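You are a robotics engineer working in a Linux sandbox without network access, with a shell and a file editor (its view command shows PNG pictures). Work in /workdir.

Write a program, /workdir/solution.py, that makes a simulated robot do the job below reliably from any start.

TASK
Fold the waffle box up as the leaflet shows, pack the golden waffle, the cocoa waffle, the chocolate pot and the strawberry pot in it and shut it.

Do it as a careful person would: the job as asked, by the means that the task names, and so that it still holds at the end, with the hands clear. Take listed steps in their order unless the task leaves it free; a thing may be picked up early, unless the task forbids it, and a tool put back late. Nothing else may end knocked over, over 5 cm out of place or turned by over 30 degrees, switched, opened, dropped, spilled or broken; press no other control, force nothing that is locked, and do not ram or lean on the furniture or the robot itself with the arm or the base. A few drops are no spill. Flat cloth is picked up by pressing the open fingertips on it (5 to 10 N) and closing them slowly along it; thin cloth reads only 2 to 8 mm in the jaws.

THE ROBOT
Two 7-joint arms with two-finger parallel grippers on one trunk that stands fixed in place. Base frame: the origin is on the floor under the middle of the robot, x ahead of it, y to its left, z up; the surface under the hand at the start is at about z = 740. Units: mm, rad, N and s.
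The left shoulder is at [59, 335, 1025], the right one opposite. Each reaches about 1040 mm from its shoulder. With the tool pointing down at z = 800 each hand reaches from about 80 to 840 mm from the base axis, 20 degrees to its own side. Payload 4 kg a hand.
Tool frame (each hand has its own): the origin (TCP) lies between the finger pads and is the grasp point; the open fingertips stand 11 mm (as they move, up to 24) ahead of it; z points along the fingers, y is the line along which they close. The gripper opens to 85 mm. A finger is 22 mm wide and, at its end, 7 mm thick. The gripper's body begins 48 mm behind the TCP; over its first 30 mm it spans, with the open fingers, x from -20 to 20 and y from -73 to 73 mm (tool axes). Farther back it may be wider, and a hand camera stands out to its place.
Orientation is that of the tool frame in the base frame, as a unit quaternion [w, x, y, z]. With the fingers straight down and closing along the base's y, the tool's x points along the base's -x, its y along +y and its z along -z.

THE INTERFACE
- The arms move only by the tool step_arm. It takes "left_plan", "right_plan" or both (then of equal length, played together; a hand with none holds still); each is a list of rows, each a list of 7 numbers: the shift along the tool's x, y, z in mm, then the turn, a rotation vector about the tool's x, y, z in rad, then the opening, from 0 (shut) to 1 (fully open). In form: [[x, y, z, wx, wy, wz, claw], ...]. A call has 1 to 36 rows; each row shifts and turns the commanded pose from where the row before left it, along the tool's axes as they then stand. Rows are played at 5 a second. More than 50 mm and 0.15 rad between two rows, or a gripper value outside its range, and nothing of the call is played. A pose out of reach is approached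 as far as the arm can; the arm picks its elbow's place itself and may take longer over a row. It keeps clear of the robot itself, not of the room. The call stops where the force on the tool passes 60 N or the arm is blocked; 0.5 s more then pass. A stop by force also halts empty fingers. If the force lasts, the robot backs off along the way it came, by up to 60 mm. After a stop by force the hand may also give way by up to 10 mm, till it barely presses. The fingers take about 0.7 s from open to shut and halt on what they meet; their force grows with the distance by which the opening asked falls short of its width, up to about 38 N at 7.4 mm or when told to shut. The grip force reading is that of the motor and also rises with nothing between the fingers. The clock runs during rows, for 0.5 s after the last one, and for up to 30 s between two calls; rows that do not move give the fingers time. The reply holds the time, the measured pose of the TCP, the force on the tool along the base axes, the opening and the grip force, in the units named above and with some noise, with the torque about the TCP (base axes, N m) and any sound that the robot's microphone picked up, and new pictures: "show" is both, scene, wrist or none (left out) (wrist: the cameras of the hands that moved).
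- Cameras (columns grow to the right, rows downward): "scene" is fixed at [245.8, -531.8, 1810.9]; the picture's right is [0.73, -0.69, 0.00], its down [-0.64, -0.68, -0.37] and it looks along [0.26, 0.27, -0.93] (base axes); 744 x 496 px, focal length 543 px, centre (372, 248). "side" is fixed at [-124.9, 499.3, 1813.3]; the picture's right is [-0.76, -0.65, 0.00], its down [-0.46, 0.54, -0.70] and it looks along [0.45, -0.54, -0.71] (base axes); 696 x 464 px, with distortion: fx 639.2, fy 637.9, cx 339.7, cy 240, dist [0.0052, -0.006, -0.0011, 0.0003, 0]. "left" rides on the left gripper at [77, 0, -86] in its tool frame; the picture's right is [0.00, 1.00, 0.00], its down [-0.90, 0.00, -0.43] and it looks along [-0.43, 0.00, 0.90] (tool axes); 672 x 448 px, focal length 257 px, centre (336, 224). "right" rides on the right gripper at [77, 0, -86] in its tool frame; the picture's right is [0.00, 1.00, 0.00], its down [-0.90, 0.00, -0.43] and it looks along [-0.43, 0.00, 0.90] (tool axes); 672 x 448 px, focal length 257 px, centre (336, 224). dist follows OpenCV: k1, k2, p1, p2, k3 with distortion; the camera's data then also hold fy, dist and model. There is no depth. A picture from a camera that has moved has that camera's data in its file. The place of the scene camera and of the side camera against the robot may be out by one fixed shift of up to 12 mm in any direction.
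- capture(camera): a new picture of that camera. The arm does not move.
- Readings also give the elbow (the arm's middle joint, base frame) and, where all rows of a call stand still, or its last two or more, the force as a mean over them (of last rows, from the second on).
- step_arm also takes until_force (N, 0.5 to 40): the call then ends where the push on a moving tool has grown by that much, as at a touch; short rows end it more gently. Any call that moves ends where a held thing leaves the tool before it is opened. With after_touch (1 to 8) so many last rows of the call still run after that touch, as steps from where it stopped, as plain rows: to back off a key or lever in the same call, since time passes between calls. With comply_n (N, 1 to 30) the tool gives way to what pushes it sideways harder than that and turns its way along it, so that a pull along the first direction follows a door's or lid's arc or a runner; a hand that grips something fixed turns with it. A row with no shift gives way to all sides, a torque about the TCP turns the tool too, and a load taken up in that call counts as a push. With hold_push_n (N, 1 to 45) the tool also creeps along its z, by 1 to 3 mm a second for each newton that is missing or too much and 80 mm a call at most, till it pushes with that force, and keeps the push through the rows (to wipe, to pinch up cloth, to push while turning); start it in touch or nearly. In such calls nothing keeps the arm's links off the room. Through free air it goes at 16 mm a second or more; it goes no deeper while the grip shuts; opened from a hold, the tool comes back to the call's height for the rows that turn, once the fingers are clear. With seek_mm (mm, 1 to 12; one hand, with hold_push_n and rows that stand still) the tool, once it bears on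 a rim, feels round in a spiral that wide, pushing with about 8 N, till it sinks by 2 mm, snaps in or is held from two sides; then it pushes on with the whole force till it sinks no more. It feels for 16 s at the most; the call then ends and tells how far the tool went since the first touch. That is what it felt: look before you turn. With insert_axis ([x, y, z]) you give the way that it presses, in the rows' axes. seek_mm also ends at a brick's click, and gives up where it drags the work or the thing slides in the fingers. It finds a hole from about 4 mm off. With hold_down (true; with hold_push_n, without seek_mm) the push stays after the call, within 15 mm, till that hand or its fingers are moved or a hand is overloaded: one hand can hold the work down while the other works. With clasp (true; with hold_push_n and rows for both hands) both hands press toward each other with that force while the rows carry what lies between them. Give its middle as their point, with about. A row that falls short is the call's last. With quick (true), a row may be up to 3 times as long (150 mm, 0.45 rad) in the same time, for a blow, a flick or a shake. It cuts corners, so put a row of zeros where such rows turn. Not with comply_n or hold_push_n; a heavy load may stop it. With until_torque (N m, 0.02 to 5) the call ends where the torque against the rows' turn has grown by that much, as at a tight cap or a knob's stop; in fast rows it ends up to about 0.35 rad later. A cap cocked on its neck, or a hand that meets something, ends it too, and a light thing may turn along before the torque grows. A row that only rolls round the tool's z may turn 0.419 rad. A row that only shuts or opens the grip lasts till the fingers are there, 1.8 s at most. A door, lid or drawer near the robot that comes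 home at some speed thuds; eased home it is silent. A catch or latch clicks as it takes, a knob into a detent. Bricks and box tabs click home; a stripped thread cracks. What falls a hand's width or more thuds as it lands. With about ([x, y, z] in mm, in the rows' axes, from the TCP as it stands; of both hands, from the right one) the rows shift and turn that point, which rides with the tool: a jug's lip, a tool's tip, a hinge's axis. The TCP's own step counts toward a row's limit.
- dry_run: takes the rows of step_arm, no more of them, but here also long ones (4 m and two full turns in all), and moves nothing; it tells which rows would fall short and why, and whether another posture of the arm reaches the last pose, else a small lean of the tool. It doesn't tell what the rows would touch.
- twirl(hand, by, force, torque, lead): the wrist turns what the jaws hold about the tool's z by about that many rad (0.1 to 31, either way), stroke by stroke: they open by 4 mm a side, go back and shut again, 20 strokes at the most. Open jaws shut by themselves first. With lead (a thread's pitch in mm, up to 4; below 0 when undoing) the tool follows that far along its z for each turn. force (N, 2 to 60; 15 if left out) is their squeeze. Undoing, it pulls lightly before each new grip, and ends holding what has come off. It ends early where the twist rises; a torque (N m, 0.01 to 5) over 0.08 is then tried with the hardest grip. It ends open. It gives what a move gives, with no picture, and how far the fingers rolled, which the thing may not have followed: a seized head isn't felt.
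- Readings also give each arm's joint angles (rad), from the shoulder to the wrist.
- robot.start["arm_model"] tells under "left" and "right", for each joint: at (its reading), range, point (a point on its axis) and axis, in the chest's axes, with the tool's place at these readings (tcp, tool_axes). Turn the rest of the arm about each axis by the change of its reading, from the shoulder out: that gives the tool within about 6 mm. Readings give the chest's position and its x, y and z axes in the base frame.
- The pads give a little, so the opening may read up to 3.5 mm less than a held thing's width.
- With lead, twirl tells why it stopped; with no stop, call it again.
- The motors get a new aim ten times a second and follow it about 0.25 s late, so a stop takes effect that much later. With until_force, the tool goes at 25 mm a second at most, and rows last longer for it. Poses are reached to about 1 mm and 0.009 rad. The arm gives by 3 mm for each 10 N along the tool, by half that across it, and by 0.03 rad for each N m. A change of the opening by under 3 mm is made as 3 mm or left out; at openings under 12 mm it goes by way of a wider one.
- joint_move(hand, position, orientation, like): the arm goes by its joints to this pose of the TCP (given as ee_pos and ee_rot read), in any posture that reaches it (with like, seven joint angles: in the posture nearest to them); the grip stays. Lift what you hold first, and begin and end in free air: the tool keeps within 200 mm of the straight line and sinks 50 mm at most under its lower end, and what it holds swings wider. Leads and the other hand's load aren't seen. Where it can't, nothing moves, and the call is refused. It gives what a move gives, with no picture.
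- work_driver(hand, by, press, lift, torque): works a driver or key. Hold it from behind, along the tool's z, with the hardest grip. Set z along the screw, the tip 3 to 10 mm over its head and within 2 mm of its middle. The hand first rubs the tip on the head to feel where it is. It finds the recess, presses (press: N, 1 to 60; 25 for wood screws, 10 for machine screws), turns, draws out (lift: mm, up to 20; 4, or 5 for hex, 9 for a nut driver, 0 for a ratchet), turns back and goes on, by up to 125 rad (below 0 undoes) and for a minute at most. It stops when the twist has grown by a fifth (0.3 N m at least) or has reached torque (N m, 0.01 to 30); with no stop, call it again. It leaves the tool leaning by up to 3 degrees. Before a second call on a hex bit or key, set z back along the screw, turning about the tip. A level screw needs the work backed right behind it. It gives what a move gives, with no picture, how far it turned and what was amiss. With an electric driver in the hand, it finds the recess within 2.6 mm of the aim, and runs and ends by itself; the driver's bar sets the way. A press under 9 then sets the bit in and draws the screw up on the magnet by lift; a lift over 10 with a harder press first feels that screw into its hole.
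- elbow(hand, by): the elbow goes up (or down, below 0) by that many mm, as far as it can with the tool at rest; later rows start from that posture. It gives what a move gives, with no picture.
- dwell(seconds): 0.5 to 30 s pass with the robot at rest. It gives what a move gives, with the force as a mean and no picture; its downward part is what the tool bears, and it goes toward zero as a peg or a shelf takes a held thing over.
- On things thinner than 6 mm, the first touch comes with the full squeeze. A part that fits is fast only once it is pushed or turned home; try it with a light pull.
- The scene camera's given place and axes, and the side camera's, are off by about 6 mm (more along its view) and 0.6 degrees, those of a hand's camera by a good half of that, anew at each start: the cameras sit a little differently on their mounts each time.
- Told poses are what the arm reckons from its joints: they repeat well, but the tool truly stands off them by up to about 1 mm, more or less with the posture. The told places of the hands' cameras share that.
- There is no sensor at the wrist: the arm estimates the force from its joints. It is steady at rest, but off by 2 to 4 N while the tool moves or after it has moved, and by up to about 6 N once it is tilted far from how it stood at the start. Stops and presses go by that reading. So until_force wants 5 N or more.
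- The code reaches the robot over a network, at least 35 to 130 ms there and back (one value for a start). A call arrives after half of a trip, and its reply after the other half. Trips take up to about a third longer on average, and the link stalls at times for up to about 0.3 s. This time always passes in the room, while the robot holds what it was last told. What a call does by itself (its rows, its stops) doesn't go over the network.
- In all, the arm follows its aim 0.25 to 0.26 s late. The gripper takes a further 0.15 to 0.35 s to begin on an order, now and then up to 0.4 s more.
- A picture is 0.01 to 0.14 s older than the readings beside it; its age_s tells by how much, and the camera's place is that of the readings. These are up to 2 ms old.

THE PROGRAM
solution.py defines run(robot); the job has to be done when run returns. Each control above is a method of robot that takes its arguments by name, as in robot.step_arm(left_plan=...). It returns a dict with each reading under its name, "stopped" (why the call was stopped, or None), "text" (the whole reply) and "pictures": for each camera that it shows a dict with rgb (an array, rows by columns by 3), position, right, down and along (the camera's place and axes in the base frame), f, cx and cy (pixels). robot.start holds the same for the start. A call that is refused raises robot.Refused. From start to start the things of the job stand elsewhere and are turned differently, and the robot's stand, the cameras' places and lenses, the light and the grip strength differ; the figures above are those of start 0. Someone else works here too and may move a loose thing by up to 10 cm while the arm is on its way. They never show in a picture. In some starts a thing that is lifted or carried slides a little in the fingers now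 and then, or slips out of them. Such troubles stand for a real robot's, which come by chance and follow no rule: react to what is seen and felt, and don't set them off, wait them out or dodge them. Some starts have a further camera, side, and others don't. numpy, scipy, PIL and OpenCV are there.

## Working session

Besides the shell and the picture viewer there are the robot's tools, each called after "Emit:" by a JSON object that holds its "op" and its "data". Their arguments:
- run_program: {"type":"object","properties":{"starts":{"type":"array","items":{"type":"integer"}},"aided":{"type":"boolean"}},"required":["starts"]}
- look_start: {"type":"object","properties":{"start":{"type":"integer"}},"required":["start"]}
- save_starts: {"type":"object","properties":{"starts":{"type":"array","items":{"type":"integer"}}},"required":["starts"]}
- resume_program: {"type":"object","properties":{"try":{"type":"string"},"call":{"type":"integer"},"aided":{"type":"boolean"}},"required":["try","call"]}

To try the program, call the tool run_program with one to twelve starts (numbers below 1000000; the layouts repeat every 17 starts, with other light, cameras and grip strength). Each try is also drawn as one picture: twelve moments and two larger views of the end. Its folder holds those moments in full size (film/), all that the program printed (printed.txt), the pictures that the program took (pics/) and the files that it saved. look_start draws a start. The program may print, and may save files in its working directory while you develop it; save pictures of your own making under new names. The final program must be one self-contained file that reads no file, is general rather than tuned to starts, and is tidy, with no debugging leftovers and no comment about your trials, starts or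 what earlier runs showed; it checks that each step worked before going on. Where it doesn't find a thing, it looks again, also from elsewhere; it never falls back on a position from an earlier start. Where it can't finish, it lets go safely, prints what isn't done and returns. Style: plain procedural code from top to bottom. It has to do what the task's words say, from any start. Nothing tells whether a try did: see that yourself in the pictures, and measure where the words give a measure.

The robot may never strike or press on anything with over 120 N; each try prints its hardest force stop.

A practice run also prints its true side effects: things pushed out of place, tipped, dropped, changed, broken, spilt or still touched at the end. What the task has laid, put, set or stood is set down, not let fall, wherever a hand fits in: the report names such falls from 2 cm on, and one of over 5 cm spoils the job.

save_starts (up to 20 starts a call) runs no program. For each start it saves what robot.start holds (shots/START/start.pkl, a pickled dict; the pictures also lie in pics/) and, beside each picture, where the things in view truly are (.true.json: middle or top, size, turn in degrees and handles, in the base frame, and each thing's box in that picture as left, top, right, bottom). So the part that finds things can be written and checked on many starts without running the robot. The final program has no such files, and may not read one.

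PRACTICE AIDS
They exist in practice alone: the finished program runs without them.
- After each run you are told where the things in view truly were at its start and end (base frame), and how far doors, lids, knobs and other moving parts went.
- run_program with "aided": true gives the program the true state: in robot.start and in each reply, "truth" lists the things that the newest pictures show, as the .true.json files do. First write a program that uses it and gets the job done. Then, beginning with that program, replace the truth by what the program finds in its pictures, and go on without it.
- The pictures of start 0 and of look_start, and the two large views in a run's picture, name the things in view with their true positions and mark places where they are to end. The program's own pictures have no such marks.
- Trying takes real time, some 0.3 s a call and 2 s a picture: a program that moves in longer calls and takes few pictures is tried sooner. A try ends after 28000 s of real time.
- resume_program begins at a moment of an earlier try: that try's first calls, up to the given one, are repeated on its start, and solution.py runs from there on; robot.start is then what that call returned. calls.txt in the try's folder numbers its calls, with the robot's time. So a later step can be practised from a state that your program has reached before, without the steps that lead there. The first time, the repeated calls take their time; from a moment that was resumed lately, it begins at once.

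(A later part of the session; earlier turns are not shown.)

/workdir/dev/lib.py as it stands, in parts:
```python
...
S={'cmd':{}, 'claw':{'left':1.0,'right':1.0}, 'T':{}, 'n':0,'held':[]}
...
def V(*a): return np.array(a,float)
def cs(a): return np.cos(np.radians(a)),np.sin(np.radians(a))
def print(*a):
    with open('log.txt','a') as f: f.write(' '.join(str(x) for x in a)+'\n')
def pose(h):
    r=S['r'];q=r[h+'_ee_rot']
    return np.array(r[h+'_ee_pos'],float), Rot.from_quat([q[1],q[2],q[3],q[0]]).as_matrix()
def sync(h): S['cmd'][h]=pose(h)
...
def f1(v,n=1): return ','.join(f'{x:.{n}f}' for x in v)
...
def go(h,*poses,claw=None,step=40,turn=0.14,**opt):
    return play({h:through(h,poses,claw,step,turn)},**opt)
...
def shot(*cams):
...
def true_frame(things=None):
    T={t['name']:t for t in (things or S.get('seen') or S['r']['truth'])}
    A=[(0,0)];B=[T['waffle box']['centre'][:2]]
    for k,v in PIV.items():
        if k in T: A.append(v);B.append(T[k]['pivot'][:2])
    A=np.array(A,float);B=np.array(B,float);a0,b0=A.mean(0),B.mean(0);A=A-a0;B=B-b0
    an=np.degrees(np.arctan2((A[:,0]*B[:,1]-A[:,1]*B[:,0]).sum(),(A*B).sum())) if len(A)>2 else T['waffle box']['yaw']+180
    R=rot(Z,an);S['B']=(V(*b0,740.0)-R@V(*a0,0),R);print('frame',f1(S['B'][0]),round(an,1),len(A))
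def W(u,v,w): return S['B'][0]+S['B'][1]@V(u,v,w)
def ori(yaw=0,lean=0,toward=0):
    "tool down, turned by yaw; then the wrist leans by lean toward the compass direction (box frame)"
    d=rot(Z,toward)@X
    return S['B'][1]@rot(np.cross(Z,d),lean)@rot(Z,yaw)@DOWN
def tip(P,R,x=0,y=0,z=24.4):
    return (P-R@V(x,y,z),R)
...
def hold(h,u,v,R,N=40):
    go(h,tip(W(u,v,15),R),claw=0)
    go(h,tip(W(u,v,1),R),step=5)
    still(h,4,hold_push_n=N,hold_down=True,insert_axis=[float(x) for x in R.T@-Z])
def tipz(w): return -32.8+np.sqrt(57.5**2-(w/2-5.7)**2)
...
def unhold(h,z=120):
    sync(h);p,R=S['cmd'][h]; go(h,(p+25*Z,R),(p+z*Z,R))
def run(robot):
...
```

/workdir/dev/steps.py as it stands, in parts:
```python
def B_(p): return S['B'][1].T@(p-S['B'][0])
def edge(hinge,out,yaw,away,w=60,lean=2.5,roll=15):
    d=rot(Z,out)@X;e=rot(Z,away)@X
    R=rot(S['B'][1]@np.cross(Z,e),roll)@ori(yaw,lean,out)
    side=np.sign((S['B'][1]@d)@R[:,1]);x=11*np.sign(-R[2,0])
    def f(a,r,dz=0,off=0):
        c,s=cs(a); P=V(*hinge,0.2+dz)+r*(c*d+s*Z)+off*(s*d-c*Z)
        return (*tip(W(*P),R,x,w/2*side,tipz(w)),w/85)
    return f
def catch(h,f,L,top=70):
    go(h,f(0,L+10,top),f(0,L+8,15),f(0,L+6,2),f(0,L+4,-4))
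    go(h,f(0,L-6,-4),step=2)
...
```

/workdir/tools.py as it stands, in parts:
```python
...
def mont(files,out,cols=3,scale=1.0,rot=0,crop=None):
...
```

Emit:
{"op": "resume_program", "data": {"try": "018_start12", "call": 14, "aided": true}}

```text
start 12: the program ran to its end; ended at 99 s after 48 calls; force stops 0; side effects: waffle box is still touched; picture: runs/022_start12/film.png
truly, at the start (base frame, mm): waffle box middle [427.0, -95.0, 741.0], turned 173.0 degrees; golden waffle middle [527.0, 274.0, 754.0], turned -84.0 degrees; waffle box inside top [427.0, -96.0, 742.0], turned 173.0 degrees; cocoa waffle middle [439.0, 272.0, 754.0], turned -93.0 degrees; chocolate pot middle [353.0, 312.0, 755.0], turned -89.0 degrees; strawberry pot middle [355.0, 228.0, 755.0], turned -89.0 degrees; waffle box right front ear middle [328.0, 38.0, 741.0], turned to -0.0 degrees (shut 90.0, open 0.0); waffle box front wall middle [442.0, 23.0, 741.0], turned to -0.0 degrees (shut 90.0, open 0.0); waffle box wall top middle [446.0, 53.0, 741.0], turned to -0.0 degrees (shut 90.0, open 0.0); waffle box inner wall middle [450.0, 81.0, 741.0], turned to -0.0 degrees (shut 90.0, open 0.0); waffle box right side middle [312.0, -80.0, 741.0], turned to -0.0 degrees (shut 90.0, open 0.0); order tray middle [442.0, 272.0, 746.0], turned -89.0 degrees; waffle box left front ear middle [557.0, 8.0, 741.0], turned to -0.0 degrees (shut 90.0, open 0.0); waffle box left side middle [542.0, -110.0, 741.0], turned to -0.0 degrees (shut 90.0, open 0.0); waffle box right back ear middle [298.0, -198.0, 741.0], turned to 0.0 degrees (shut 90.0, open 0.0); waffle box back wall middle [412.0, -213.0, 741.0], turned to -0.0 degrees (shut 90.0, open 0.0)
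truly, at the end (base frame, mm): waffle box middle [446.0, -182.0, 741.0], turned 176.0 degrees; golden waffle middle [527.0, 274.0, 754.0], turned -84.0 degrees; waffle box inside top [446.0, -183.0, 742.0], turned 176.0 degrees; cocoa waffle middle [439.0, 272.0, 754.0], turned -93.0 degrees; chocolate pot middle [353.0, 312.0, 755.0], turned -89.0 degrees; strawberry pot middle [355.0, 228.0, 755.0], turned -89.0 degrees; waffle box front wall middle [455.0, -63.0, 741.0], turned to 0.1 degrees (shut 90.0, open 0.0); waffle box wall top middle [457.0, -33.0, 741.0], turned to -0.1 degrees (shut 90.0, open 0.0); waffle box left back ear middle [518.0, -286.0, 778.0], turned to 71.3 degrees (shut 90.0, open 0.0); waffle box left front ear middle [557.0, -71.0, 764.0], turned to 0.3 degrees (shut 90.0, open 0.0); waffle box inner wall middle [459.0, -5.0, 741.0], turned to -0.1 degrees (shut 90.0, open 0.0); waffle box left side middle [548.0, -189.0, 764.0], turned to 58.5 degrees (shut 90.0, open 0.0); waffle box right front ear middle [348.0, -55.0, 760.0], turned to 0.2 degrees (shut 90.0, open 0.0); waffle box right side middle [338.0, -173.0, 760.0], turned to 43.8 degrees (shut 90.0, open 0.0); waffle box back wall middle [437.0, -300.0, 741.0], turned to 0.0 degrees (shut 90.0, open 0.0); waffle box left lid wing middle [535.0, -428.0, 741.0], turned to 0.1 degrees (shut 90.0, open 0.0)
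truly, parts that move: waffle box right front ear turns from 90 (shut) to 0 (open) degrees: -0 at the start, -0 to 0.3 on the way, 0.2 at the end; waffle box front wall turns from 90 (shut) to 0 (open) degrees: -0 at the start, -0 to 0.1 on the way, 0.1 at the end; waffle box wall top turns from 90 (shut) to 0 (open) degrees: -0 at the start, -0.1 to -0 on the way, -0.1 at the end; waffle box inner wall turns from 90 (shut) to 0 (open) degrees: -0 at the start, -0.1 to -0 on the way, -0.1 at the end; waffle box right side turns from 90 (shut) to 0 (open) degrees: -0 at the start, -0 to 121.2 on the way, 43.8 at the end; waffle box left front ear turns from 90 (shut) to 0 (open) degrees: -0 at the start, -0 to 0.3 on the way, 0.3 at the end; waffle box left side turns from 90 (shut) to 0 (open) degrees: -0 at the start, -0 to 123.9 on the way, 58.5 at the end; waffle box right back ear turns from 90 (shut) to 0 (open) degrees: 0 at the start, -1.6 to 0.3 on the way, -1.6 at the end
```

```bash
cd /workdir; ./lg; ls runs/022*/pics/*.png | tail -3
```

```text
runs/022_start12
#15 t=33 R p=118.4,0.4,23.9 err=1.1,0.5,3.7 e=0.7 F=0.1,0.5,6.7 w=60.9
#16 t=34 R p=112.2,0.3,23.6 err=4.9,0.3,3.4 e=1.2 F=6.5,1.8,3.1 w=61.1
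#17 t=38 R p=36.3,-0.1,59.5 err=-0.6,-0.0,0.3 e=0.3 F=1.3,-1.1,0.7 w=60.5
#18 shot box [444.0, -179.0, 741.0] 176.0 tilt 0 bw=0 fw=0 iw=-0 lbe=0 lfe=0 ls=7 rbe=0 rfe=0 rs=0 wt=-0 
#19 t=40 R p=98.6,0.7,111.1 err=-0.7,0.7,1.2 e=0.2 F=0.7,1.7,1.6 w=60.5
#20 t=41 R p=118.2,0.5,24.0 err=0.9,0.5,3.8 e=0.4 F=0.9,1.1,6.7 w=60.9
#21 t=43 R p=112.4,0.3,23.8 err=5.1,0.3,3.6 e=1.0 F=6.8,0.3,3.9 w=61.1
#22 t=46 R p=36.4,0.1,60.6 err=-0.5,0.2,1.4 e=0.1 F=3.4,2.1,0.5 w=60.5
#23 shot box [444.0, -180.0, 741.0] 176.0 tilt 0 bw=0 fw=0 iw=-0 lbe=0 lfe=0 ls=123 rbe=0 rfe=0 rs=0 wt=-0 
#24 t=49 R p=98.9,0.8,110.4 err=-0.4,0.9,0.5 e=0.1 F=-0.0,0.3,0.3 w=60.1
#25 t=50 R p=119.6,0.5,23.8 err=2.3,0.5,3.6 e=0.5 F=1.3,0.2,8.3 w=60.9
#26 t=52 R p=110.6,-0.2,23.9 err=3.3,-0.2,3.7 e=0.9 F=3.3,0.8,6.3 w=60.9
#27 t=55 R p=36.8,0.2,59.7 err=-0.1,0.2,0.5 e=0.2 F=3.3,-0.9,1.7 w=60.5
#28 shot box [445.0, -180.0, 741.0] 176.0 tilt 0 bw=0 fw=0 iw=-0 lbe=0 lfe=0 ls=124 rbe=0 rfe=0 rs=0 wt=-0 
#29 t=57 R p=98.5,0.7,110.1 err=-0.8,0.7,0.2 e=0.1 F=0.4,1.5,0.5 w=60.1
#30 shot box [445.0, -180.0, 741.0] 176.0 tilt 0 bw=0 fw=0 iw=-0 lbe=0 lfe=0 ls=64 rbe=0 rfe=0 rs=0 wt=-0 
#31 t=60 R p=-119.1,-0.3,23.7 err=-1.8,-0.2,3.5 e=0.7 F=-1.8,1.2,12.6 w=61.1
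#32 t=61 R p=-112.1,-0.2,23.3 err=-4.8,-0.1,3.1 e=1.0 F=-6.1,1.5,12.7 w=61.5
#33 t=65 R p=-36.5,-0.3,59.6 err=0.4,-0.3,0.4 e=0.2 F=1.3,0.3,0.8 w=60.5
#34 shot box [445.0, -180.0, 741.0] 176.0 tilt 0 bw=0 fw=0 iw=-0 lbe=0 lfe=0 ls=64 rbe=0 rfe=0 rs=4 wt=-0 
#35 t=66 R p=-99.9,-0.2,110.4 err=-0.6,-0.1,0.5 e=0.3 F=0.8,0.6,1.2 w=60.5
#36 t=68 R p=-119.6,0.4,23.6 err=-2.3,0.4,3.4 e=0.6 F=-2.6,2.3,10.3 w=61.1
#37 t=70 R p=-112.3,0.0,23.4 err=-5.0,0.1,3.2 e=1.2 F=-6.5,1.4,10.6 w=61.5
#38 t=73 R p=-37.3,-0.1,59.5 err=-0.4,-0.0,0.3 e=0.3 F=-0.6,0.9,0.5 w=60.5
#39 shot box [445.0, -181.0, 741.0] 176.0 tilt 0 bw=0 fw=0 iw=-0 lbe=0 lfe=0 ls=64 rbe=0 rfe=0 rs=5 wt=-0 
#40 t=75 R p=-99.8,0.5,110.8 err=-0.5,0.6,0.9 e=0.3 F=-0.3,0.8,0.7 w=60.5
#41 t=76 R p=-118.3,0.6,23.8 err=-1.0,0.6,3.6 e=0.4 F=-0.9,1.9,11.2 w=60.9
#42 t=78 R p=-111.8,0.5,23.3 err=-4.5,0.5,3.1 e=1.0 F=-6.5,1.7,12.3 w=61.5
#43 t=82 R p=-36.8,0.6,60.0 err=0.0,0.6,0.8 e=0.3 F=-1.4,0.9,2.3 w=60.5
#44 shot box [446.0, -181.0, 741.0] 176.0 tilt 0 bw=0 fw=0 iw=-0 lbe=0 lfe=0 ls=64 rbe=0 rfe=0 rs=121 wt=-0 
#45 t=83 R p=-100.0,0.4,111.6 err=-0.7,0.4,1.7 e=0.2 F=1.5,0.9,0.3 w=60.5
#46 shot box [446.0, -181.0, 741.0] 176.0 tilt 0 bw=0 fw=0 iw=-0 lbe=0 lfe=0 ls=64 rbe=0 rfe=0 rs=60 wt=-0 
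frame 446.0,-181.2,740.0 -4.3 5
#47 t=87 R p=-123.8,-132.9,43.1 err=-0.1,0.1,1.2 e=0.1 F=1.2,0.7,1.3 w=0.0
#48 t=89 R p=-64.6,-107.3,66.8 err=-0.1,0.7,0.9 e=0.3 F=-0.6,0.4,0.5 w=0.0
#49 shot box [446.0, -181.0, 741.0] 176.0 tilt 0 bw=0 fw=0 iw=-0 lfe=0 ls=64 rbe=-2 rfe=0 rlw=0 rs=44 wt=-0 
#50 t=90 R p=-72.1,-68.3,64.1 err=-0.5,0.4,1.1 e=0.2 F=0.3,0.9,0.9 w=0.0
#51 shot box [446.0, -181.0, 741.0] 176.0 tilt 0 bw=0 fw=0 iw=-0 lbe=0 lfe=0 ls=64 rbe=-2 rfe=0 rs=44 wt=-0 
#52 t=92 R p=-64.5,-107.5,136.8 err=-0.1,0.5,0.9 e=0.2 F=0.5,-0.4,1.7 w=0.0
#53 shot box [446.0, -181.0, 741.0] 176.0 tilt 0 bw=0 fw=0 iw=-0 lfe=0 ls=64 rbe=-2 rfe=0 rlw=0 rs=44 wt=-0 
#54 t=94 R p=123.8,-132.9,42.7 err=0.0,0.2,0.8 e=0.2 F=0.1,0.9,1.1 w=0.0
#55 t=96 R p=64.5,-108.2,67.1 err=0.1,-0.1,1.2 e=0.2 F=0.9,0.2,1.1 w=0.0
#56 shot box [446.0, -181.0, 741.0] 176.0 tilt 0 bw=0 fw=0 iw=-0 lbe=87 lfe=0 llw=0 ls=76 rfe=0 rs=44 wt=-0 
#57 t=98 R p=71.3,-68.2,64.1 err=-0.3,0.5,1.1 e=0.2 F=0.2,-0.1,0.8 w=0.0
#58 shot box [446.0, -182.0, 741.0] 176.0 tilt 0 bw=0 fw=0 iw=-0 lbe=142 lfe=0 llw=0 ls=60 rfe=0 rs=44 wt=-0 
#59 t=99 R p=63.8,-107.9,137.3 err=-0.7,0.1,1.4 e=0.2 F=1.0,1.2,1.4 w=0.0
#60 shot box [446.0, -182.0, 741.0] 176.0 tilt 0 bw=0 fw=0 iw=-0 lbe=71 lfe=0 llw=0 ls=58 rfe=0 rs=44 wt=-0 
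#62 shot box [446.0, -182.0, 741.0] 176.0 tilt 0 bw=0 fw=0 iw=-0 lbe=71 lfe=0 llw=0 ls=58 rfe=0 rs=44 wt=-0 
runs/022_start12/pics/074_right.png
runs/022_start12/pics/075_scene.png
runs/022_start12/pics/076_side.png
```

```bash
cd /workdir; cat > dev/e1.py <<'E'
def main():
    S['quiet']=1;S['q']=0
    L=53.1
    for sg,roll,lean,w in ((-1,15,5,60),(1,15,5,60)):
        f=edge((88.4*sg,-5),90-90*sg,90,-90,lean=lean,roll=roll,w=w)
        catch('right',f,L)
        name='waffle box '+('left' if sg>0 else 'right')+' side'
        for a in (0,2,4,7,10,13,16,19,22,25,28,31,35):
            r=go('right',f(a,L-6))
            p,R=pose('right');c=f(a,L-6)
            loc=c[1].T@(W(88.4*sg+sg*(L-6)*cs(a)[0],-5,0.2+(L-6)*cs(a)[1])-c[0])
            P=B_(p+R@loc);rr=np.hypot(abs(P[0])-88.4,P[2]-0.7);an=np.degrees(np.arctan2(P[2]-.7,abs(P[0])-88.4))
            print(sg,a,'card',S['T'][name]['now'],'finger',round(an,1),round(rr,1),f1(r['right_wrist_force']),r['right_gripper_width'],r['time'])
        go('right',f(35,L+10),f(35,L+10,60))
E
./mk dev/lib.py dev/steps.py dev/e1.py -r 018 14
```

```text
runs/018_start12 state at 14
```

Emit:
{"op": "resume_program", "data": {"try": "018_start12", "call": 14, "aided": true}}

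```text
start 12: the program ran to its end; ended at 62 s after 32 calls; force stops 0; side effects: waffle box is still touched; picture: runs/023_start12/film.png
truly, at the start (base frame, mm): waffle box middle [427.0, -95.0, 741.0], turned 173.0 degrees; golden waffle middle [527.0, 274.0, 754.0], turned -84.0 degrees; waffle box inside top [427.0, -96.0, 742.0], turned 173.0 degrees; cocoa waffle middle [439.0, 272.0, 754.0], turned -93.0 degrees; chocolate pot middle [353.0, 312.0, 755.0], turned -89.0 degrees; strawberry pot middle [355.0, 228.0, 755.0], turned -89.0 degrees; waffle box right front ear middle [328.0, 38.0, 741.0], turned to -0.0 degrees (shut 90.0, open 0.0); waffle box front wall middle [442.0, 23.0, 741.0], turned to -0.0 degrees (shut 90.0, open 0.0); waffle box wall top middle [446.0, 53.0, 741.0], turned to -0.0 degrees (shut 90.0, open 0.0); waffle box inner wall middle [450.0, 81.0, 741.0], turned to -0.0 degrees (shut 90.0, open 0.0); waffle box right side middle [312.0, -80.0, 741.0], turned to -0.0 degrees (shut 90.0, open 0.0); order tray middle [442.0, 272.0, 746.0], turned -89.0 degrees; waffle box left front ear middle [557.0, 8.0, 741.0], turned to -0.0 degrees (shut 90.0, open 0.0); waffle box left side middle [542.0, -110.0, 741.0], turned to -0.0 degrees (shut 90.0, open 0.0); waffle box right back ear middle [298.0, -198.0, 741.0], turned to 0.0 degrees (shut 90.0, open 0.0); waffle box back wall middle [412.0, -213.0, 741.0], turned to -0.0 degrees (shut 90.0, open 0.0)
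truly, at the end (base frame, mm): waffle box middle [445.0, -180.0, 741.0], turned 176.0 degrees; golden waffle middle [527.0, 274.0, 754.0], turned -84.0 degrees; waffle box inside top [445.0, -182.0, 742.0], turned 176.0 degrees; cocoa waffle middle [439.0, 272.0, 754.0], turned -93.0 degrees; chocolate pot middle [353.0, 312.0, 755.0], turned -89.0 degrees; strawberry pot middle [355.0, 228.0, 755.0], turned -89.0 degrees; waffle box front wall middle [454.0, -62.0, 741.0], turned to 0.1 degrees (shut 90.0, open 0.0); waffle box wall top middle [456.0, -32.0, 741.0], turned to -0.1 degrees (shut 90.0, open 0.0); waffle box left side middle [560.0, -189.0, 744.0], turned to 7.2 degrees (shut 90.0, open 0.0); waffle box inner wall middle [458.0, -3.0, 741.0], turned to -0.1 degrees (shut 90.0, open 0.0); waffle box left front ear middle [569.0, -70.0, 745.0], turned to 0.3 degrees (shut 90.0, open 0.0); waffle box right front ear middle [339.0, -53.0, 741.0], turned to 0.3 degrees (shut 90.0, open 0.0); waffle box right side middle [330.0, -172.0, 741.0], turned to 0.0 degrees (shut 90.0, open 0.0); waffle box left back ear middle [551.0, -307.0, 745.0], turned to 0.4 degrees (shut 90.0, open 0.0); waffle box back wall middle [436.0, -299.0, 741.0], turned to 0.0 degrees (shut 90.0, open 0.0); waffle box right back ear middle [321.0, -290.0, 741.0], turned to 0.3 degrees (shut 90.0, open 0.0)
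truly, parts that move: waffle box right front ear turns from 90 (shut) to 0 (open) degrees: -0 at the start, -0 to 0.3 on the way, 0.3 at the end; waffle box front wall turns from 90 (shut) to 0 (open) degrees: -0 at the start, -0 to 0.1 on the way, 0.1 at the end; waffle box wall top turns from 90 (shut) to 0 (open) degrees: -0 at the start, -0.1 to -0 on the way, -0.1 at the end; waffle box inner wall turns from 90 (shut) to 0 (open) degrees: -0 at the start, -0.1 to -0 on the way, -0.1 at the end; waffle box right side turns from 90 (shut) to 0 (open) degrees: -0 at the start, -0 to 12.8 on the way, 0 at the end; waffle box left front ear turns from 90 (shut) to 0 (open) degrees: -0 at the start, -0 to 0.3 on the way, 0.3 at the end; waffle box left side turns from 90 (shut) to 0 (open) degrees: -0 at the start, -0 to 26.5 on the way, 7.2 at the end; waffle box right back ear turns from 90 (shut) to 0 (open) degrees: 0 at the start, 0 to 0.3 on the way, 0.3 at the end
```

```bash
cd /workdir; ./lg
```

```text
runs/023_start12
-1 0 card 0.5 finger -0.6 53.0 -4.7,0.5,2.2 61.1 35.6
-1 2 card 1.8 finger 0.9 52.9 -3.9,0.2,0.5 60.9 36.4
-1 4 card 3.0 finger 2.2 52.8 -4.4,-0.2,0.5 60.9 37.1
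-1 7 card 5.2 finger 4.4 52.4 -3.4,-1.4,-0.5 60.9 37.9
-1 10 card 8.0 finger 7.2 52.5 -4.0,-1.8,0.0 60.9 38.7
-1 13 card 10.4 finger 9.8 51.9 -5.3,-1.9,0.8 60.9 39.4
-1 16 card 12.8 finger 12.4 52.0 -6.2,0.9,0.4 61.1 40.2
-1 19 card 0.0 finger 18.3 47.6 0.9,0.9,1.1 60.5 41.0
-1 22 card 0.0 finger 21.1 47.8 0.4,0.7,0.2 60.5 41.9
-1 25 card 0.0 finger 24.4 47.8 1.0,0.2,0.4 60.5 42.6
-1 28 card 0.0 finger 27.8 47.2 0.9,0.6,0.3 60.5 43.4
-1 31 card 0.0 finger 30.0 47.5 1.8,1.6,0.4 60.5 44.1
-1 35 card 0.0 finger 34.3 47.4 -0.1,1.0,0.5 60.5 44.9
1 0 card 2.4 finger 1.5 53.3 10.6,1.5,1.0 61.5 51.1
1 2 card 4.4 finger 3.4 53.3 10.0,1.0,0.3 61.5 51.9
1 4 card 5.8 finger 5.1 53.4 9.0,-0.5,1.0 61.5 52.6
1 7 card 8.7 finger 7.6 53.2 9.6,1.4,0.6 61.5 53.4
1 10 card 10.1 finger 9.5 53.3 8.5,-0.3,0.3 61.5 54.2
1 13 card 13.7 finger 12.9 53.1 9.1,0.0,0.2 61.5 54.9
1 16 card 16.3 finger 15.8 53.1 8.2,0.4,0.5 61.1 55.7
1 19 card 19.2 finger 18.2 52.9 8.1,0.9,0.6 61.1 56.4
1 22 card 21.4 finger 20.9 52.6 8.0,1.6,0.8 61.5 57.2
1 25 card 23.9 finger 23.6 52.6 8.0,1.4,1.7 61.5 58.0
1 28 card 26.5 finger 25.9 52.4 8.1,-0.1,1.5 61.1 58.7
1 31 card 7.2 finger 31.2 46.6 1.1,0.3,1.5 60.5 59.6
1 35 card 7.2 finger 34.0 46.7 0.2,0.0,0.8 60.5 61.1
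```

View /workdir/runs/022_start12/pics/076_side.png

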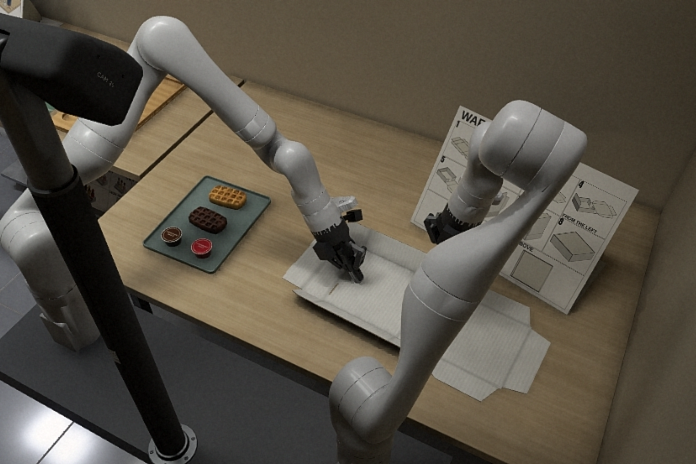

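```bash
cd /workdir; python3 - <<'E'
s=open('dev/steps.py').read()
a=s.index('def catch')
s=s[:a]+'''def ang(n): return S['T']['waffle box '+n]['now']
def catch(h,f,L,dep=9,top=70):
    go(h,f(0,L+10,top),f(0,L+8,15),f(0,L+6,2),f(0,L+4,-4))
    go(h,f(0,L-dep,-4),step=2.5)
def arc(f,L,amax,dep=9):
    return [f(0,L-dep,0),*[f(a,L-dep) for a in (5,12,20,28,36)],*[f(a,L-11,0,1) for a in range(46,amax-6,14)],f(amax,L-11,0,1)]
def side(sg,amax=160):
    L=53.1;f=edge((88.4*sg,-5),90-90*sg,90,-90,lean=5);name=('left' if sg>0 else 'right')+' side'
    for k in range(4):
        catch('right',f,L)
        r=go('right',*arc(f,L,amax))
        print('max',ang(name))
        go('right',f(135,L-8),f(110,L-8),f(90,L-5),f(70,L+2),f(65,L+15),f(65,L+15,30))
        print('rest',ang(name))
        if ang(name)>50: break
def ear(h,sg,end,yaw,sigma=85,amax=160,t=28,r=36):
    c,s=cs(sigma);up=V(c*sg,0,s);n=V(-s*sg,0,c);e=V(0,end,0)
    R=ori(yaw,12,90*end);sn=('left' if sg>0 else 'right');name=sn+(' front' if end>0 else ' back')+' ear'
    def f(a,off=13,t=t):
        c,s=cs(a);P=V(88.4*sg,90*end,0)+t*up+r*(c*e+s*n)+off*(s*e-c*n)
        return tip(W(*P),R)
    p,_=f(0,34)
    go(h,(p+70*Z,R),(p,R),claw=0)
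    go(h,*[f(a) for a in range(0,amax+1,16)])
    print('max',ang(name),ang(sn+' side'))
    go(h,f(130),f(100),f(85),(f(85)[0]+70*Z,R))
    print('rest',ang(name),ang(sn+' side'))
'''
open('dev/steps.py','w').write(s)
E
cat > dev/e1.py <<'E'
def main():
    S['quiet']=0;S['q']=0
    side(1)
    side(-1)
    shot('scene');true_frame()
    ear('right',-1,-1,180)
    ear('right',1,-1,180)
    Rh=ori(180,20,-90)
    go('right',tip(W(0,-100,150),Rh))
    unhold('left')
    go('left',tip(W(0,150,130),ori(180,12,90)))
    hold('right',0,-50,Rh)
    shot('scene');true_frame()
    ear('left',-1,1,180)
    ear('left',1,1,180)
    shot('scene','side')
E
./mk dev/lib.py dev/steps.py dev/e1.py -r 018 14
```

```text
runs/018_start12 state at 14
```

Emit:
{"op": "resume_program", "data": {"try": "018_start12", "call": 14, "aided": true}}

```text
start 12: the program ran to its end; ended at 88 s after 30 calls; force stops 0; side effects: waffle box is still touched; picture: runs/024_start12/film.png
truly, at the start (base frame, mm): waffle box middle [427.0, -95.0, 741.0], turned 173.0 degrees; golden waffle middle [527.0, 274.0, 754.0], turned -84.0 degrees; waffle box inside top [427.0, -96.0, 742.0], turned 173.0 degrees; cocoa waffle middle [439.0, 272.0, 754.0], turned -93.0 degrees; chocolate pot middle [353.0, 312.0, 755.0], turned -89.0 degrees; strawberry pot middle [355.0, 228.0, 755.0], turned -89.0 degrees; waffle box right front ear middle [328.0, 38.0, 741.0], turned to -0.0 degrees (shut 90.0, open 0.0); waffle box front wall middle [442.0, 23.0, 741.0], turned to -0.0 degrees (shut 90.0, open 0.0); waffle box wall top middle [446.0, 53.0, 741.0], turned to -0.0 degrees (shut 90.0, open 0.0); waffle box inner wall middle [450.0, 81.0, 741.0], turned to -0.0 degrees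 (shut 90.0, open 0.0); waffle box right side middle [312.0, -80.0, 741.0], turned to -0.0 degrees (shut 90.0, open 0.0); order tray middle [442.0, 272.0, 746.0], turned -89.0 degrees; waffle box left front ear middle [557.0, 8.0, 741.0], turned to -0.0 degrees (shut 90.0, open 0.0); waffle box left side middle [542.0, -110.0, 741.0], turned to -0.0 degrees (shut 90.0, open 0.0); waffle box right back ear middle [298.0, -198.0, 741.0], turned to 0.0 degrees (shut 90.0, open 0.0); waffle box back wall middle [412.0, -213.0, 741.0], turned to -0.0 degrees (shut 90.0, open 0.0)
truly, at the end (base frame, mm): waffle box middle [445.0, -180.0, 741.0], turned 177.0 degrees; golden waffle middle [527.0, 274.0, 754.0], turned -84.0 degrees; waffle box inside top [445.0, -181.0, 742.0], turned 177.0 degrees; cocoa waffle middle [439.0, 272.0, 754.0], turned -93.0 degrees; chocolate pot middle [353.0, 312.0, 755.0], turned -89.0 degrees; strawberry pot middle [355.0, 228.0, 755.0], turned -89.0 degrees; waffle box back wall middle [439.0, -299.0, 741.0], turned to 0.4 degrees (shut 90.0, open 0.0); waffle box right back ear middle [370.0, -274.0, 775.0], turned to 74.5 degrees (shut 90.0, open 0.0); waffle box left front ear middle [563.0, -67.0, 753.0], turned to -1.4 degrees (shut 90.0, open 0.0); waffle box left back ear middle [540.0, -282.0, 778.0], turned to 74.6 degrees (shut 90.0, open 0.0); waffle box right side middle [348.0, -176.0, 767.0], turned to 71.9 degrees (shut 90.0, open 0.0); waffle box front wall middle [451.0, -61.0, 741.0], turned to 0.1 degrees (shut 90.0, open 0.0); waffle box wall top middle [452.0, -32.0, 741.0], turned to -0.1 degrees (shut 90.0, open 0.0); waffle box left side middle [558.0, -186.0, 753.0], turned to 27.0 degrees (shut 90.0, open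 0.0); waffle box inner wall middle [454.0, -3.0, 741.0], turned to -0.1 degrees (shut 90.0, open 0.0); waffle box right front ear middle [380.0, -84.0, 775.0], turned to 83.9 degrees (shut 90.0, open 0.0)
truly, parts that move: waffle box right front ear turns from 90 (shut) to 0 (open) degrees: -0 at the start, -24.1 to 165.3 on the way, 83.9 at the end; waffle box front wall turns from 90 (shut) to 0 (open) degrees: -0 at the start, -0 to 0.1 on the way, 0.1 at the end; waffle box wall top turns from 90 (shut) to 0 (open) degrees: -0 at the start, -0.1 to -0 on the way, -0.1 at the end; waffle box inner wall turns from 90 (shut) to 0 (open) degrees: -0 at the start, -0.1 to -0 on the way, -0.1 at the end; waffle box right side turns from 90 (shut) to 0 (open) degrees: -0 at the start, -0 to 149.7 on the way, 71.9 at the end; waffle box left front ear turns from 90 (shut) to 0 (open) degrees: -0 at the start, -13.8 to 0.3 on the way, -1.4 at the end; waffle box left side turns from 90 (shut) to 0 (open) degrees: -0 at the start, -0 to 146.6 on the way, 27 at the end; waffle box right back ear turns from 90 (shut) to 0 (open) degrees: 0 at the start, -24.1 to 149.4 on the way, 74.5 at the end
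```

```bash
cd /workdir; ./lg; cp $(ls runs/024*/pics/*side.png | tail -1) v/a.png
```

```text
runs/024_start12
#15 t=33 R p=118.4,0.4,23.9 err=1.1,0.5,3.7 e=0.7 F=0.1,0.5,6.7 w=60.9
#16 t=34 R p=111.6,0.0,23.4 err=7.3,0.1,3.2 e=1.4 F=10.7,1.8,2.1 w=61.5
#17 t=38 R p=24.1,0.3,46.5 err=3.2,0.4,7.0 e=1.3 F=4.8,1.3,12.4 w=61.5
max 146.6
#18 t=41 R p=88.9,0.6,115.0 err=-0.1,0.6,-0.9 e=0.1 F=0.8,0.3,1.3 w=60.1
rest 73.3
#19 t=43 R p=-119.9,0.7,23.5 err=-2.6,0.7,3.3 e=0.6 F=-2.4,0.0,13.4 w=61.1
#20 t=45 R p=-112.2,0.3,23.0 err=-7.9,0.4,2.8 e=1.4 F=-8.7,1.7,12.7 w=62.4
#21 t=49 R p=-23.9,0.3,42.8 err=-2.9,0.3,3.3 e=1.0 F=-4.8,0.1,13.2 w=61.5
max 149.7
#22 t=51 R p=-89.2,0.5,116.2 err=-0.2,0.5,0.3 e=0.2 F=0.4,-0.4,1.5 w=60.1
rest 75.5
#23 shot box [447.0, -181.0, 741.0] 176.0 tilt 0 bw=0 fw=0 iw=-0 lbe=-4 lfe=-4 ls=73 rbe=-9 rfe=-9 rs=76 wt=-0 
frame 446.6,-180.8,740.0 -4.1 5
#24 t=55 R p=-124.1,-131.1,49.6 err=0.6,0.0,0.8 e=0.3 F=1.2,-0.2,0.9 w=0.0
#25 t=58 R p=-65.9,-65.6,53.9 err=0.5,0.1,0.0 e=0.3 F=0.5,0.9,1.4 w=0.0
max 149.4 71.3
#26 t=59 R p=-56.5,-110.5,125.6 err=-0.3,0.6,0.8 e=0.4 F=0.2,1.0,0.3 w=0.0
rest 74.8 70.7
#27 t=62 R p=124.7,-131.2,49.3 err=0.0,-0.1,0.5 e=0.2 F=0.1,-0.1,1.1 w=0.0
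#28 t=64 R p=66.4,-65.0,54.3 err=0.0,0.7,0.4 e=0.2 F=0.4,-0.8,1.5 w=0.0
max 148.9 68.2
#29 t=66 R p=56.3,-110.9,125.3 err=0.1,0.2,0.5 e=0.3 F=0.9,-0.4,0.4 w=0.0
rest 75.1 67.4
#30 t=67 R p=0.1,-108.3,174.4 err=0.1,0.1,1.5 e=0.4 F=0.4,0.2,1.2 w=0.0
#31 t=68 L p=-2.3,61.9,119.7 err=-3.2,0.1,-23.0 e=1.7 F=-2.3,-0.1,1.2 w=0.0
#32 t=70 L p=-2.6,154.6,133.1 err=-2.6,-0.5,-20.8 e=1.3 F=-2.9,0.5,1.0 w=0.0
#33 t=72 R p=0.7,-57.7,38.3 err=0.7,0.6,0.4 e=0.2 F=-0.5,0.9,1.0 w=0.0
#34 t=73 R p=0.2,-58.1,25.7 err=0.2,0.2,1.8 e=0.1 F=-0.0,0.1,5.8 w=0.0
#35 t=74 R p=0.4,-58.2,24.9 err=0.4,0.1,1.0 e=0.4 F=-5.5,-1.5,40.7 w=0.0
#36 shot box [446.0, -180.0, 741.0] 176.0 tilt 0 bw=0 fw=0 iw=-0 lbe=75 lfe=-4 ls=67 rbe=75 rfe=-9 rs=71 wt=-0 
frame 446.4,-180.0,740.0 -4.0 5
#37 t=76 L p=-129.0,131.7,29.0 err=-4.3,0.6,-19.8 e=1.5 F=-1.0,-1.8,2.4 w=0.0
#38 t=79 L p=-70.3,67.1,31.7 err=-3.9,1.4,-22.2 e=1.5 F=-1.0,-0.7,1.9 w=0.0
max 165.3 73.4
#39 t=81 L p=-59.3,110.6,103.0 err=-3.0,-0.6,-21.8 e=1.5 F=-2.0,-2.0,0.7 w=0.0
rest 84.0 71.9
#40 t=83 L p=122.7,133.1,28.2 err=-2.0,2.0,-20.6 e=1.3 F=-1.0,-1.1,2.4 w=0.0
#41 t=86 L p=63.2,67.5,29.1 err=-3.2,1.8,-24.8 e=1.6 F=-1.8,-0.8,1.3 w=0.0
max -1.4 26.9
#42 t=88 L p=53.4,111.2,102.4 err=-2.8,-0.0,-22.4 e=1.5 F=-2.0,0.1,1.1 w=0.0
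rest -1.4 27.0
#44 shot box [445.0, -180.0, 741.0] 177.0 tilt 0 bw=0 fw=0 iw=-0 lbe=75 lfe=-1 ls=27 rbe=74 rfe=84 rs=72 wt=-0 
```

View /workdir/v/a.png

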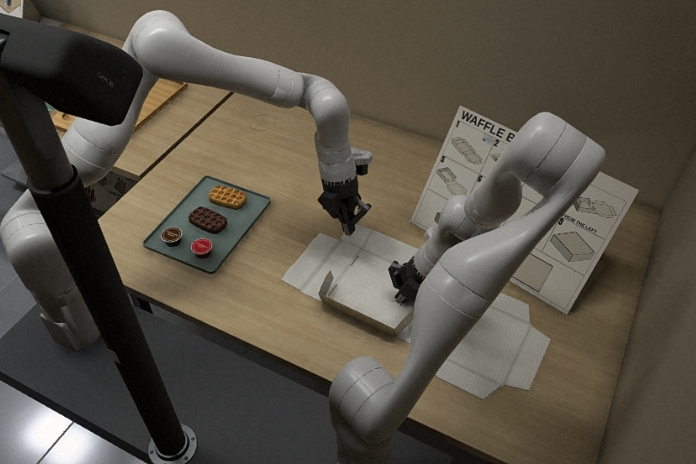

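```bash
cd /workdir
python3 - <<'E'
s=open('dev/lib.py').read()
s=s.replace("sync(h);p,R=S['cmd'][h]; go(h,(p+25*Z,R),(p+z*Z,R))","p,R=S['cmd'][h]; go(h,(p+30*Z,R),(p+z*Z,R)); sync(h)")
open('dev/lib.py','w').write(s)
s=open('dev/steps.py').read()
s=s.replace("sigma=85,amax=160,t=28,r=36","sigma=70,amax=160,t=16,r=36")
s+='''
def angs(*ns): return ' '.join(f"{n}={ang(n):.0f}" for n in ns)
def front():
    h='left';L=52;N=('front wall','wall top','inner wall','left side','right side','left front ear','right front ear')
    rep=lambda t:print(t,f1([ang(n) for n in N],0))
    f=edge((0,151),90,180,180,lean=5,w=50)
    catch(h,f,L)
    g=edge((0,148),90,180,180,lean=5,w=50)
    go(h,*arc(f,L,60));rep('60')
    go(h,*[g(a,43,2,1) for a in (75,90,105,120)]);rep('120')
    go(h,*[g(a,41,4,1) for a in (135,150,165,176)]);rep('176')
    shot(h)
    go(h,g(150,42,4),g(120,44,3),g(90,46,3),g(70,52),g(60,62),g(60,62,30));rep('rest')
    shot('side',h)
'''
open('dev/steps.py','w').write(s)
E
cat > dev/e1.py <<'E'
def main():
    S['quiet']=0;S['q']=0
    Rh=ori(180,28,-90)
    go('right',tip(W(0,-100,150),Rh))
    unhold('left')
    go('left',tip(W(0,150,130),ori(180,12,90)))
    hold('right',0,-65,Rh)
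    shot('scene');true_frame()
    ear('left',-1,1,180)
    ear('left',1,1,180)
    shot('scene');true_frame()
    front()
E
./mk dev/lib.py dev/steps.py dev/e1.py -r 024 29
```

```text
runs/024_start12 state at 29
```

Emit:
{"op": "resume_program", "data": {"try": "024_start12", "call": 29, "aided": true}}

```text
start 12: the program ran to its end; ended at 101 s after 23 calls; force stops 0; side effects: waffle box is still touched; picture: runs/025_start12/film.png
truly, at the start (base frame, mm): waffle box middle [427.0, -95.0, 741.0], turned 173.0 degrees; golden waffle middle [527.0, 274.0, 754.0], turned -84.0 degrees; waffle box inside top [427.0, -96.0, 742.0], turned 173.0 degrees; cocoa waffle middle [439.0, 272.0, 754.0], turned -93.0 degrees; chocolate pot middle [353.0, 312.0, 755.0], turned -89.0 degrees; strawberry pot middle [355.0, 228.0, 755.0], turned -89.0 degrees; waffle box right front ear middle [328.0, 38.0, 741.0], turned to -0.0 degrees (shut 90.0, open 0.0); waffle box front wall middle [442.0, 23.0, 741.0], turned to -0.0 degrees (shut 90.0, open 0.0); waffle box wall top middle [446.0, 53.0, 741.0], turned to -0.0 degrees (shut 90.0, open 0.0); waffle box inner wall middle [450.0, 81.0, 741.0], turned to -0.0 degrees (shut 90.0, open 0.0); waffle box right side middle [312.0, -80.0, 741.0], turned to -0.0 degrees (shut 90.0, open 0.0); order tray middle [442.0, 272.0, 746.0], turned -89.0 degrees; waffle box left front ear middle [557.0, 8.0, 741.0], turned to -0.0 degrees (shut 90.0, open 0.0); waffle box left side middle [542.0, -110.0, 741.0], turned to -0.0 degrees (shut 90.0, open 0.0); waffle box right back ear middle [298.0, -198.0, 741.0], turned to 0.0 degrees (shut 90.0, open 0.0); waffle box back wall middle [412.0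, -213.0, 741.0], turned to -0.0 degrees (shut 90.0, open 0.0)
truly, at the end (base frame, mm): waffle box middle [447.0, -180.0, 741.0], turned 176.0 degrees; golden waffle middle [527.0, 274.0, 754.0], turned -84.0 degrees; waffle box inside top [447.0, -182.0, 742.0], turned 176.0 degrees; cocoa waffle middle [439.0, 272.0, 754.0], turned -93.0 degrees; chocolate pot middle [353.0, 312.0, 755.0], turned -89.0 degrees; strawberry pot middle [355.0, 228.0, 755.0], turned -89.0 degrees; waffle box back wall middle [439.0, -299.0, 741.0], turned to 0.5 degrees (shut 90.0, open 0.0); waffle box right back ear middle [368.0, -273.0, 776.0], turned to 74.6 degrees (shut 90.0, open 0.0); waffle box left back ear middle [515.0, -282.0, 777.0], turned to 74.9 degrees (shut 90.0, open 0.0); waffle box inner wall middle [457.0, -27.0, 768.0], turned to 80.3 degrees (shut 90.0, open 0.0); waffle box wall top middle [457.0, -32.0, 741.0], turned to 4.2 degrees (shut 90.0, open 0.0); waffle box front wall middle [455.0, -61.0, 741.0], turned to 0.2 degrees (shut 90.0, open 0.0); waffle box left front ear middle [527.0, -92.0, 778.0], turned to 82.1 degrees (shut 90.0, open 0.0); waffle box right front ear middle [382.0, -81.0, 777.0], turned to 79.6 degrees (shut 90.0, open 0.0); waffle box right side middle [349.0, -174.0, 766.0], turned to 68.2 degrees (shut 90.0, open 0.0); waffle box left side middle [547.0, -187.0, 765.0], turned to 64.1 degrees (shut 90.0, open 0.0)
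truly, parts that move: waffle box right front ear turns from 90 (shut) to 0 (open) degrees: -0 at the start, -24.1 to 157 on the way, 79.6 at the end; waffle box front wall turns from 90 (shut) to 0 (open) degrees: -0 at the start, -0.2 to 3.2 on the way, 0.2 at the end; waffle box wall top turns from 90 (shut) to 0 (open) degrees: -0 at the start, -0.1 to 17.3 on the way, 4.2 at the end; waffle box inner wall turns from 90 (shut) to 0 (open) degrees: -0 at the start, -0.1 to 156.2 on the way, 80.3 at the end; waffle box right side turns from 90 (shut) to 0 (open) degrees: -0 at the start, -0 to 149.7 on the way, 68.2 at the end; waffle box left front ear turns from 90 (shut) to 0 (open) degrees: -0 at the start, -13.8 to 155.9 on the way, 82.1 at the end; waffle box left side turns from 90 (shut) to 0 (open) degrees: -0 at the start, -0 to 146.6 on the way, 64.1 at the end; waffle box right back ear turns from 90 (shut) to 0 (open) degrees: 0 at the start, -24.1 to 149.4 on the way, 74.6 at the end
```

```bash
cd /workdir; ./lg; cat > last <<'E'
#!/usr/bin/env python3
import sys,glob
sys.path.insert(0,'/workdir')
from tools import *
d=sorted(glob.glob('/workdir/runs/*'))[-1];n=int(sys.argv[1]);sc=float(sys.argv[2]) if len(sys.argv)>2 else 1
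fs=sorted(glob.glob(d+'/pics/*.png'))[-n:]
mont(fs,'/workdir/v/a.png',min(n,2 if n<5 else 3),sc)
E
chmod +x last; ./last 2
```

```text
runs/025_start12
#30 t=67 R p=0.6,-111.5,172.1 err=0.6,-0.1,0.6 e=0.4 F=0.7,0.3,2.0 w=0.0
#31 t=68 L p=-2.7,63.3,119.7 err=-0.2,-0.8,-23.0 e=1.2 F=-3.9,-0.6,0.2 w=0.0
#32 t=70 L p=0.9,155.2,152.3 err=0.9,0.1,-1.6 e=0.5 F=-1.9,-0.5,1.2 w=0.0
#33 t=72 R p=-0.0,-76.4,36.5 err=-0.0,0.1,-0.0 e=0.0 F=1.8,0.8,2.0 w=0.0
#34 t=74 R p=-0.4,-76.3,24.9 err=-0.4,0.1,2.4 e=0.1 F=-0.3,-0.7,7.6 w=0.0
#35 t=75 R p=-0.4,-76.3,23.6 err=-0.4,0.1,1.1 e=0.7 F=-3.6,-2.3,38.3 w=0.0
#36 shot box [447.0, -180.0, 741.0] 176.0 tilt 0 bw=0 fw=0 iw=-0 lbe=75 lfe=-4 ls=67 l=-0 rbe=75 rs=71 wt=-0 
frame 446.6,-180.4,740.0 -4.1 5
#37 t=78 L p=-125.6,130.7,27.6 err=0.2,-0.4,0.3 e=0.4 F=-2.6,-1.1,-0.4 w=0.0
#38 t=80 L p=-70.5,65.9,47.6 err=0.3,0.2,0.3 e=0.3 F=-1.0,-1.5,1.6 w=0.0
max 157.0 69.7
#39 t=82 L p=-61.3,111.6,119.2 err=-0.1,0.4,-1.6 e=0.3 F=-0.5,-0.9,2.0 w=0.0
rest 79.6 68.2
#40 t=84 L p=126.5,129.9,25.8 err=0.6,-1.1,-1.5 e=0.3 F=-1.2,-1.5,0.5 w=0.0
#41 t=88 L p=70.8,65.4,46.9 err=-0.0,-0.3,-0.4 e=0.3 F=-4.4,-0.0,0.8 w=0.0
max 155.9 64.3
#42 t=90 L p=61.5,111.3,118.8 err=0.3,0.2,-2.0 e=0.3 F=-2.1,-0.3,0.7 w=0.0
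rest 82.1 64.1
#43 shot box [447.0, -180.0, 741.0] 176.0 tilt 0 bw=0 fw=0 iw=-0 lbe=75 lfe=82 ls=64 rbe=75 rfe=80 rs=68 wt=-0 
frame 446.6,-180.0,740.0 -4.0 5
#44 t=92 L p=5.0,185.0,24.9 err=0.5,1.0,3.2 e=0.2 F=-4.6,3.6,9.7 w=51.7
#45 t=94 L p=6.3,177.8,24.4 err=1.8,6.8,2.7 e=1.1 F=-4.4,11.2,12.6 w=52.7
#46 t=96 L p=6.5,158.4,63.9 err=1.9,9.1,3.2 e=1.3 F=-6.3,13.9,13.8 w=53.1
60 -0,7,42,64,68,82,80
#47 t=98 L p=4.6,103.8,64.3 err=0.1,-0.6,-1.1 e=0.1 F=-3.7,1.1,1.4 w=50.8
120 3,11,110,64,68,82,80
#48 t=99 L p=4.5,82.4,33.4 err=-0.0,-1.7,-0.2 e=0.2 F=-2.9,1.1,4.9 w=50.8
176 -0,17,156,64,68,82,80
#49 shot box [447.0, -180.0, 741.0] 176.0 tilt 0 bw=0 fw=-0 iw=156 lbe=75 lfe=82 ls=64 rbe=75 rfe=80 rs=68 wt=17 
#50 t=101 L p=4.0,155.8,107.8 err=-0.5,-0.2,-1.6 e=0.4 F=-2.2,0.1,0.1 w=50.4
rest 0,4,80,64,68,82,80
#52 shot box [447.0, -180.0, 741.0] 176.0 tilt 0 bw=0 fw=0 iw=80 lbe=75 lfe=82 ls=64 rbe=75 rfe=80 rs=68 wt=4 
```

View /workdir/v/a.png

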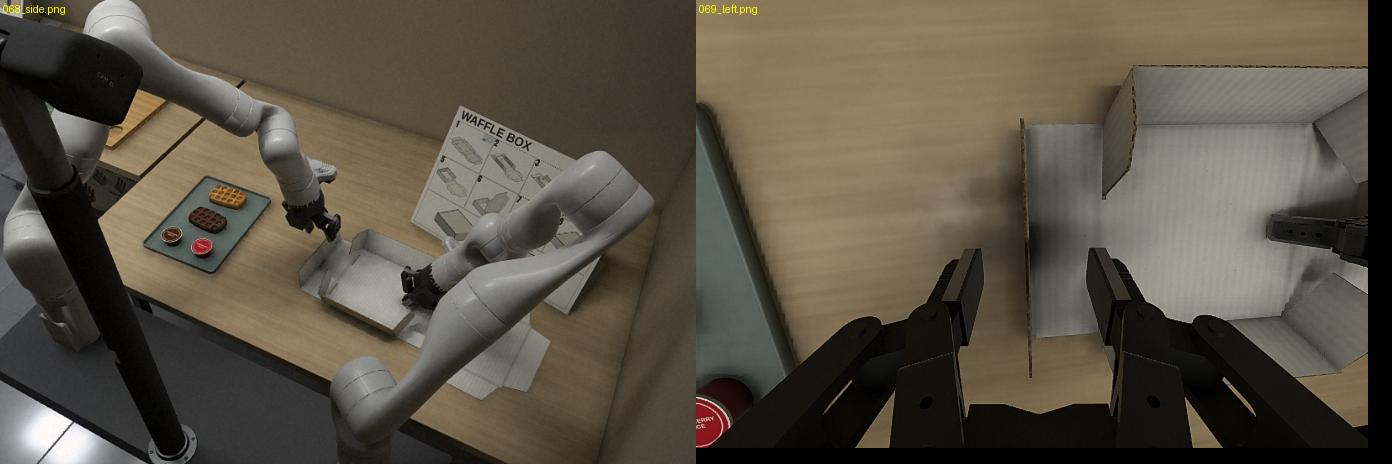

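```bash
cd /workdir; cat >> dev/steps.py <<'E'
FN=('front wall','wall top','inner wall','left side','right side','left front ear','right front ear')
def rep(t,N=FN): print('  ',t,f1([ang(n) for n in N],0))
def outer(v,w,lean,gap,u=0):
    R=ori(180,lean,90);side=np.sign(S['B'][1][:,1]@R[:,1])
    return (*tip(W(u,v,w),R,0,gap/2*side,tipz(gap)),gap/85)
def roll_in():
    h='left';L=59.7
    f=edge((0,92),90,180,180,lean=8,w=85,roll=0)
    go(h,f(0,L+16,75),f(0,L+14,15),f(0,L+8,2),f(0,L+4,-2))
    go(h,f(0,L-6,-2),step=2.5);rep('catch')
    go(h,*[f(a,L-6) for a in (0,6,13,20,28,36)]);rep('36')
    go(h,*[f(a,L-9,0,1) for a in (46,60)]);rep('60')
    go(h,*[f(a,L-12,0,1) for a in (70,80,90)]);rep('90')
    shot(h)
    go(h,outer(93,45,28,85),outer(93,45,28,42),outer(93,45,28,42));rep('over')
    shot('side')
    for w,lean,gap in ((45,10,40),(40,0,36),(32,0,28),(24,0,20),(18,0,14),(14,0,8),(14,0,0)):
        go(h,outer(93,w,lean,gap),outer(93,w,lean,gap));rep(gap)
    shot('side',h)
E
cat > dev/e1.py <<'E'
def main():
    roll_in()
E
./mk dev/lib.py dev/steps.py dev/e1.py -r 025 52
```

```text
runs/025_start12 state at 52
```

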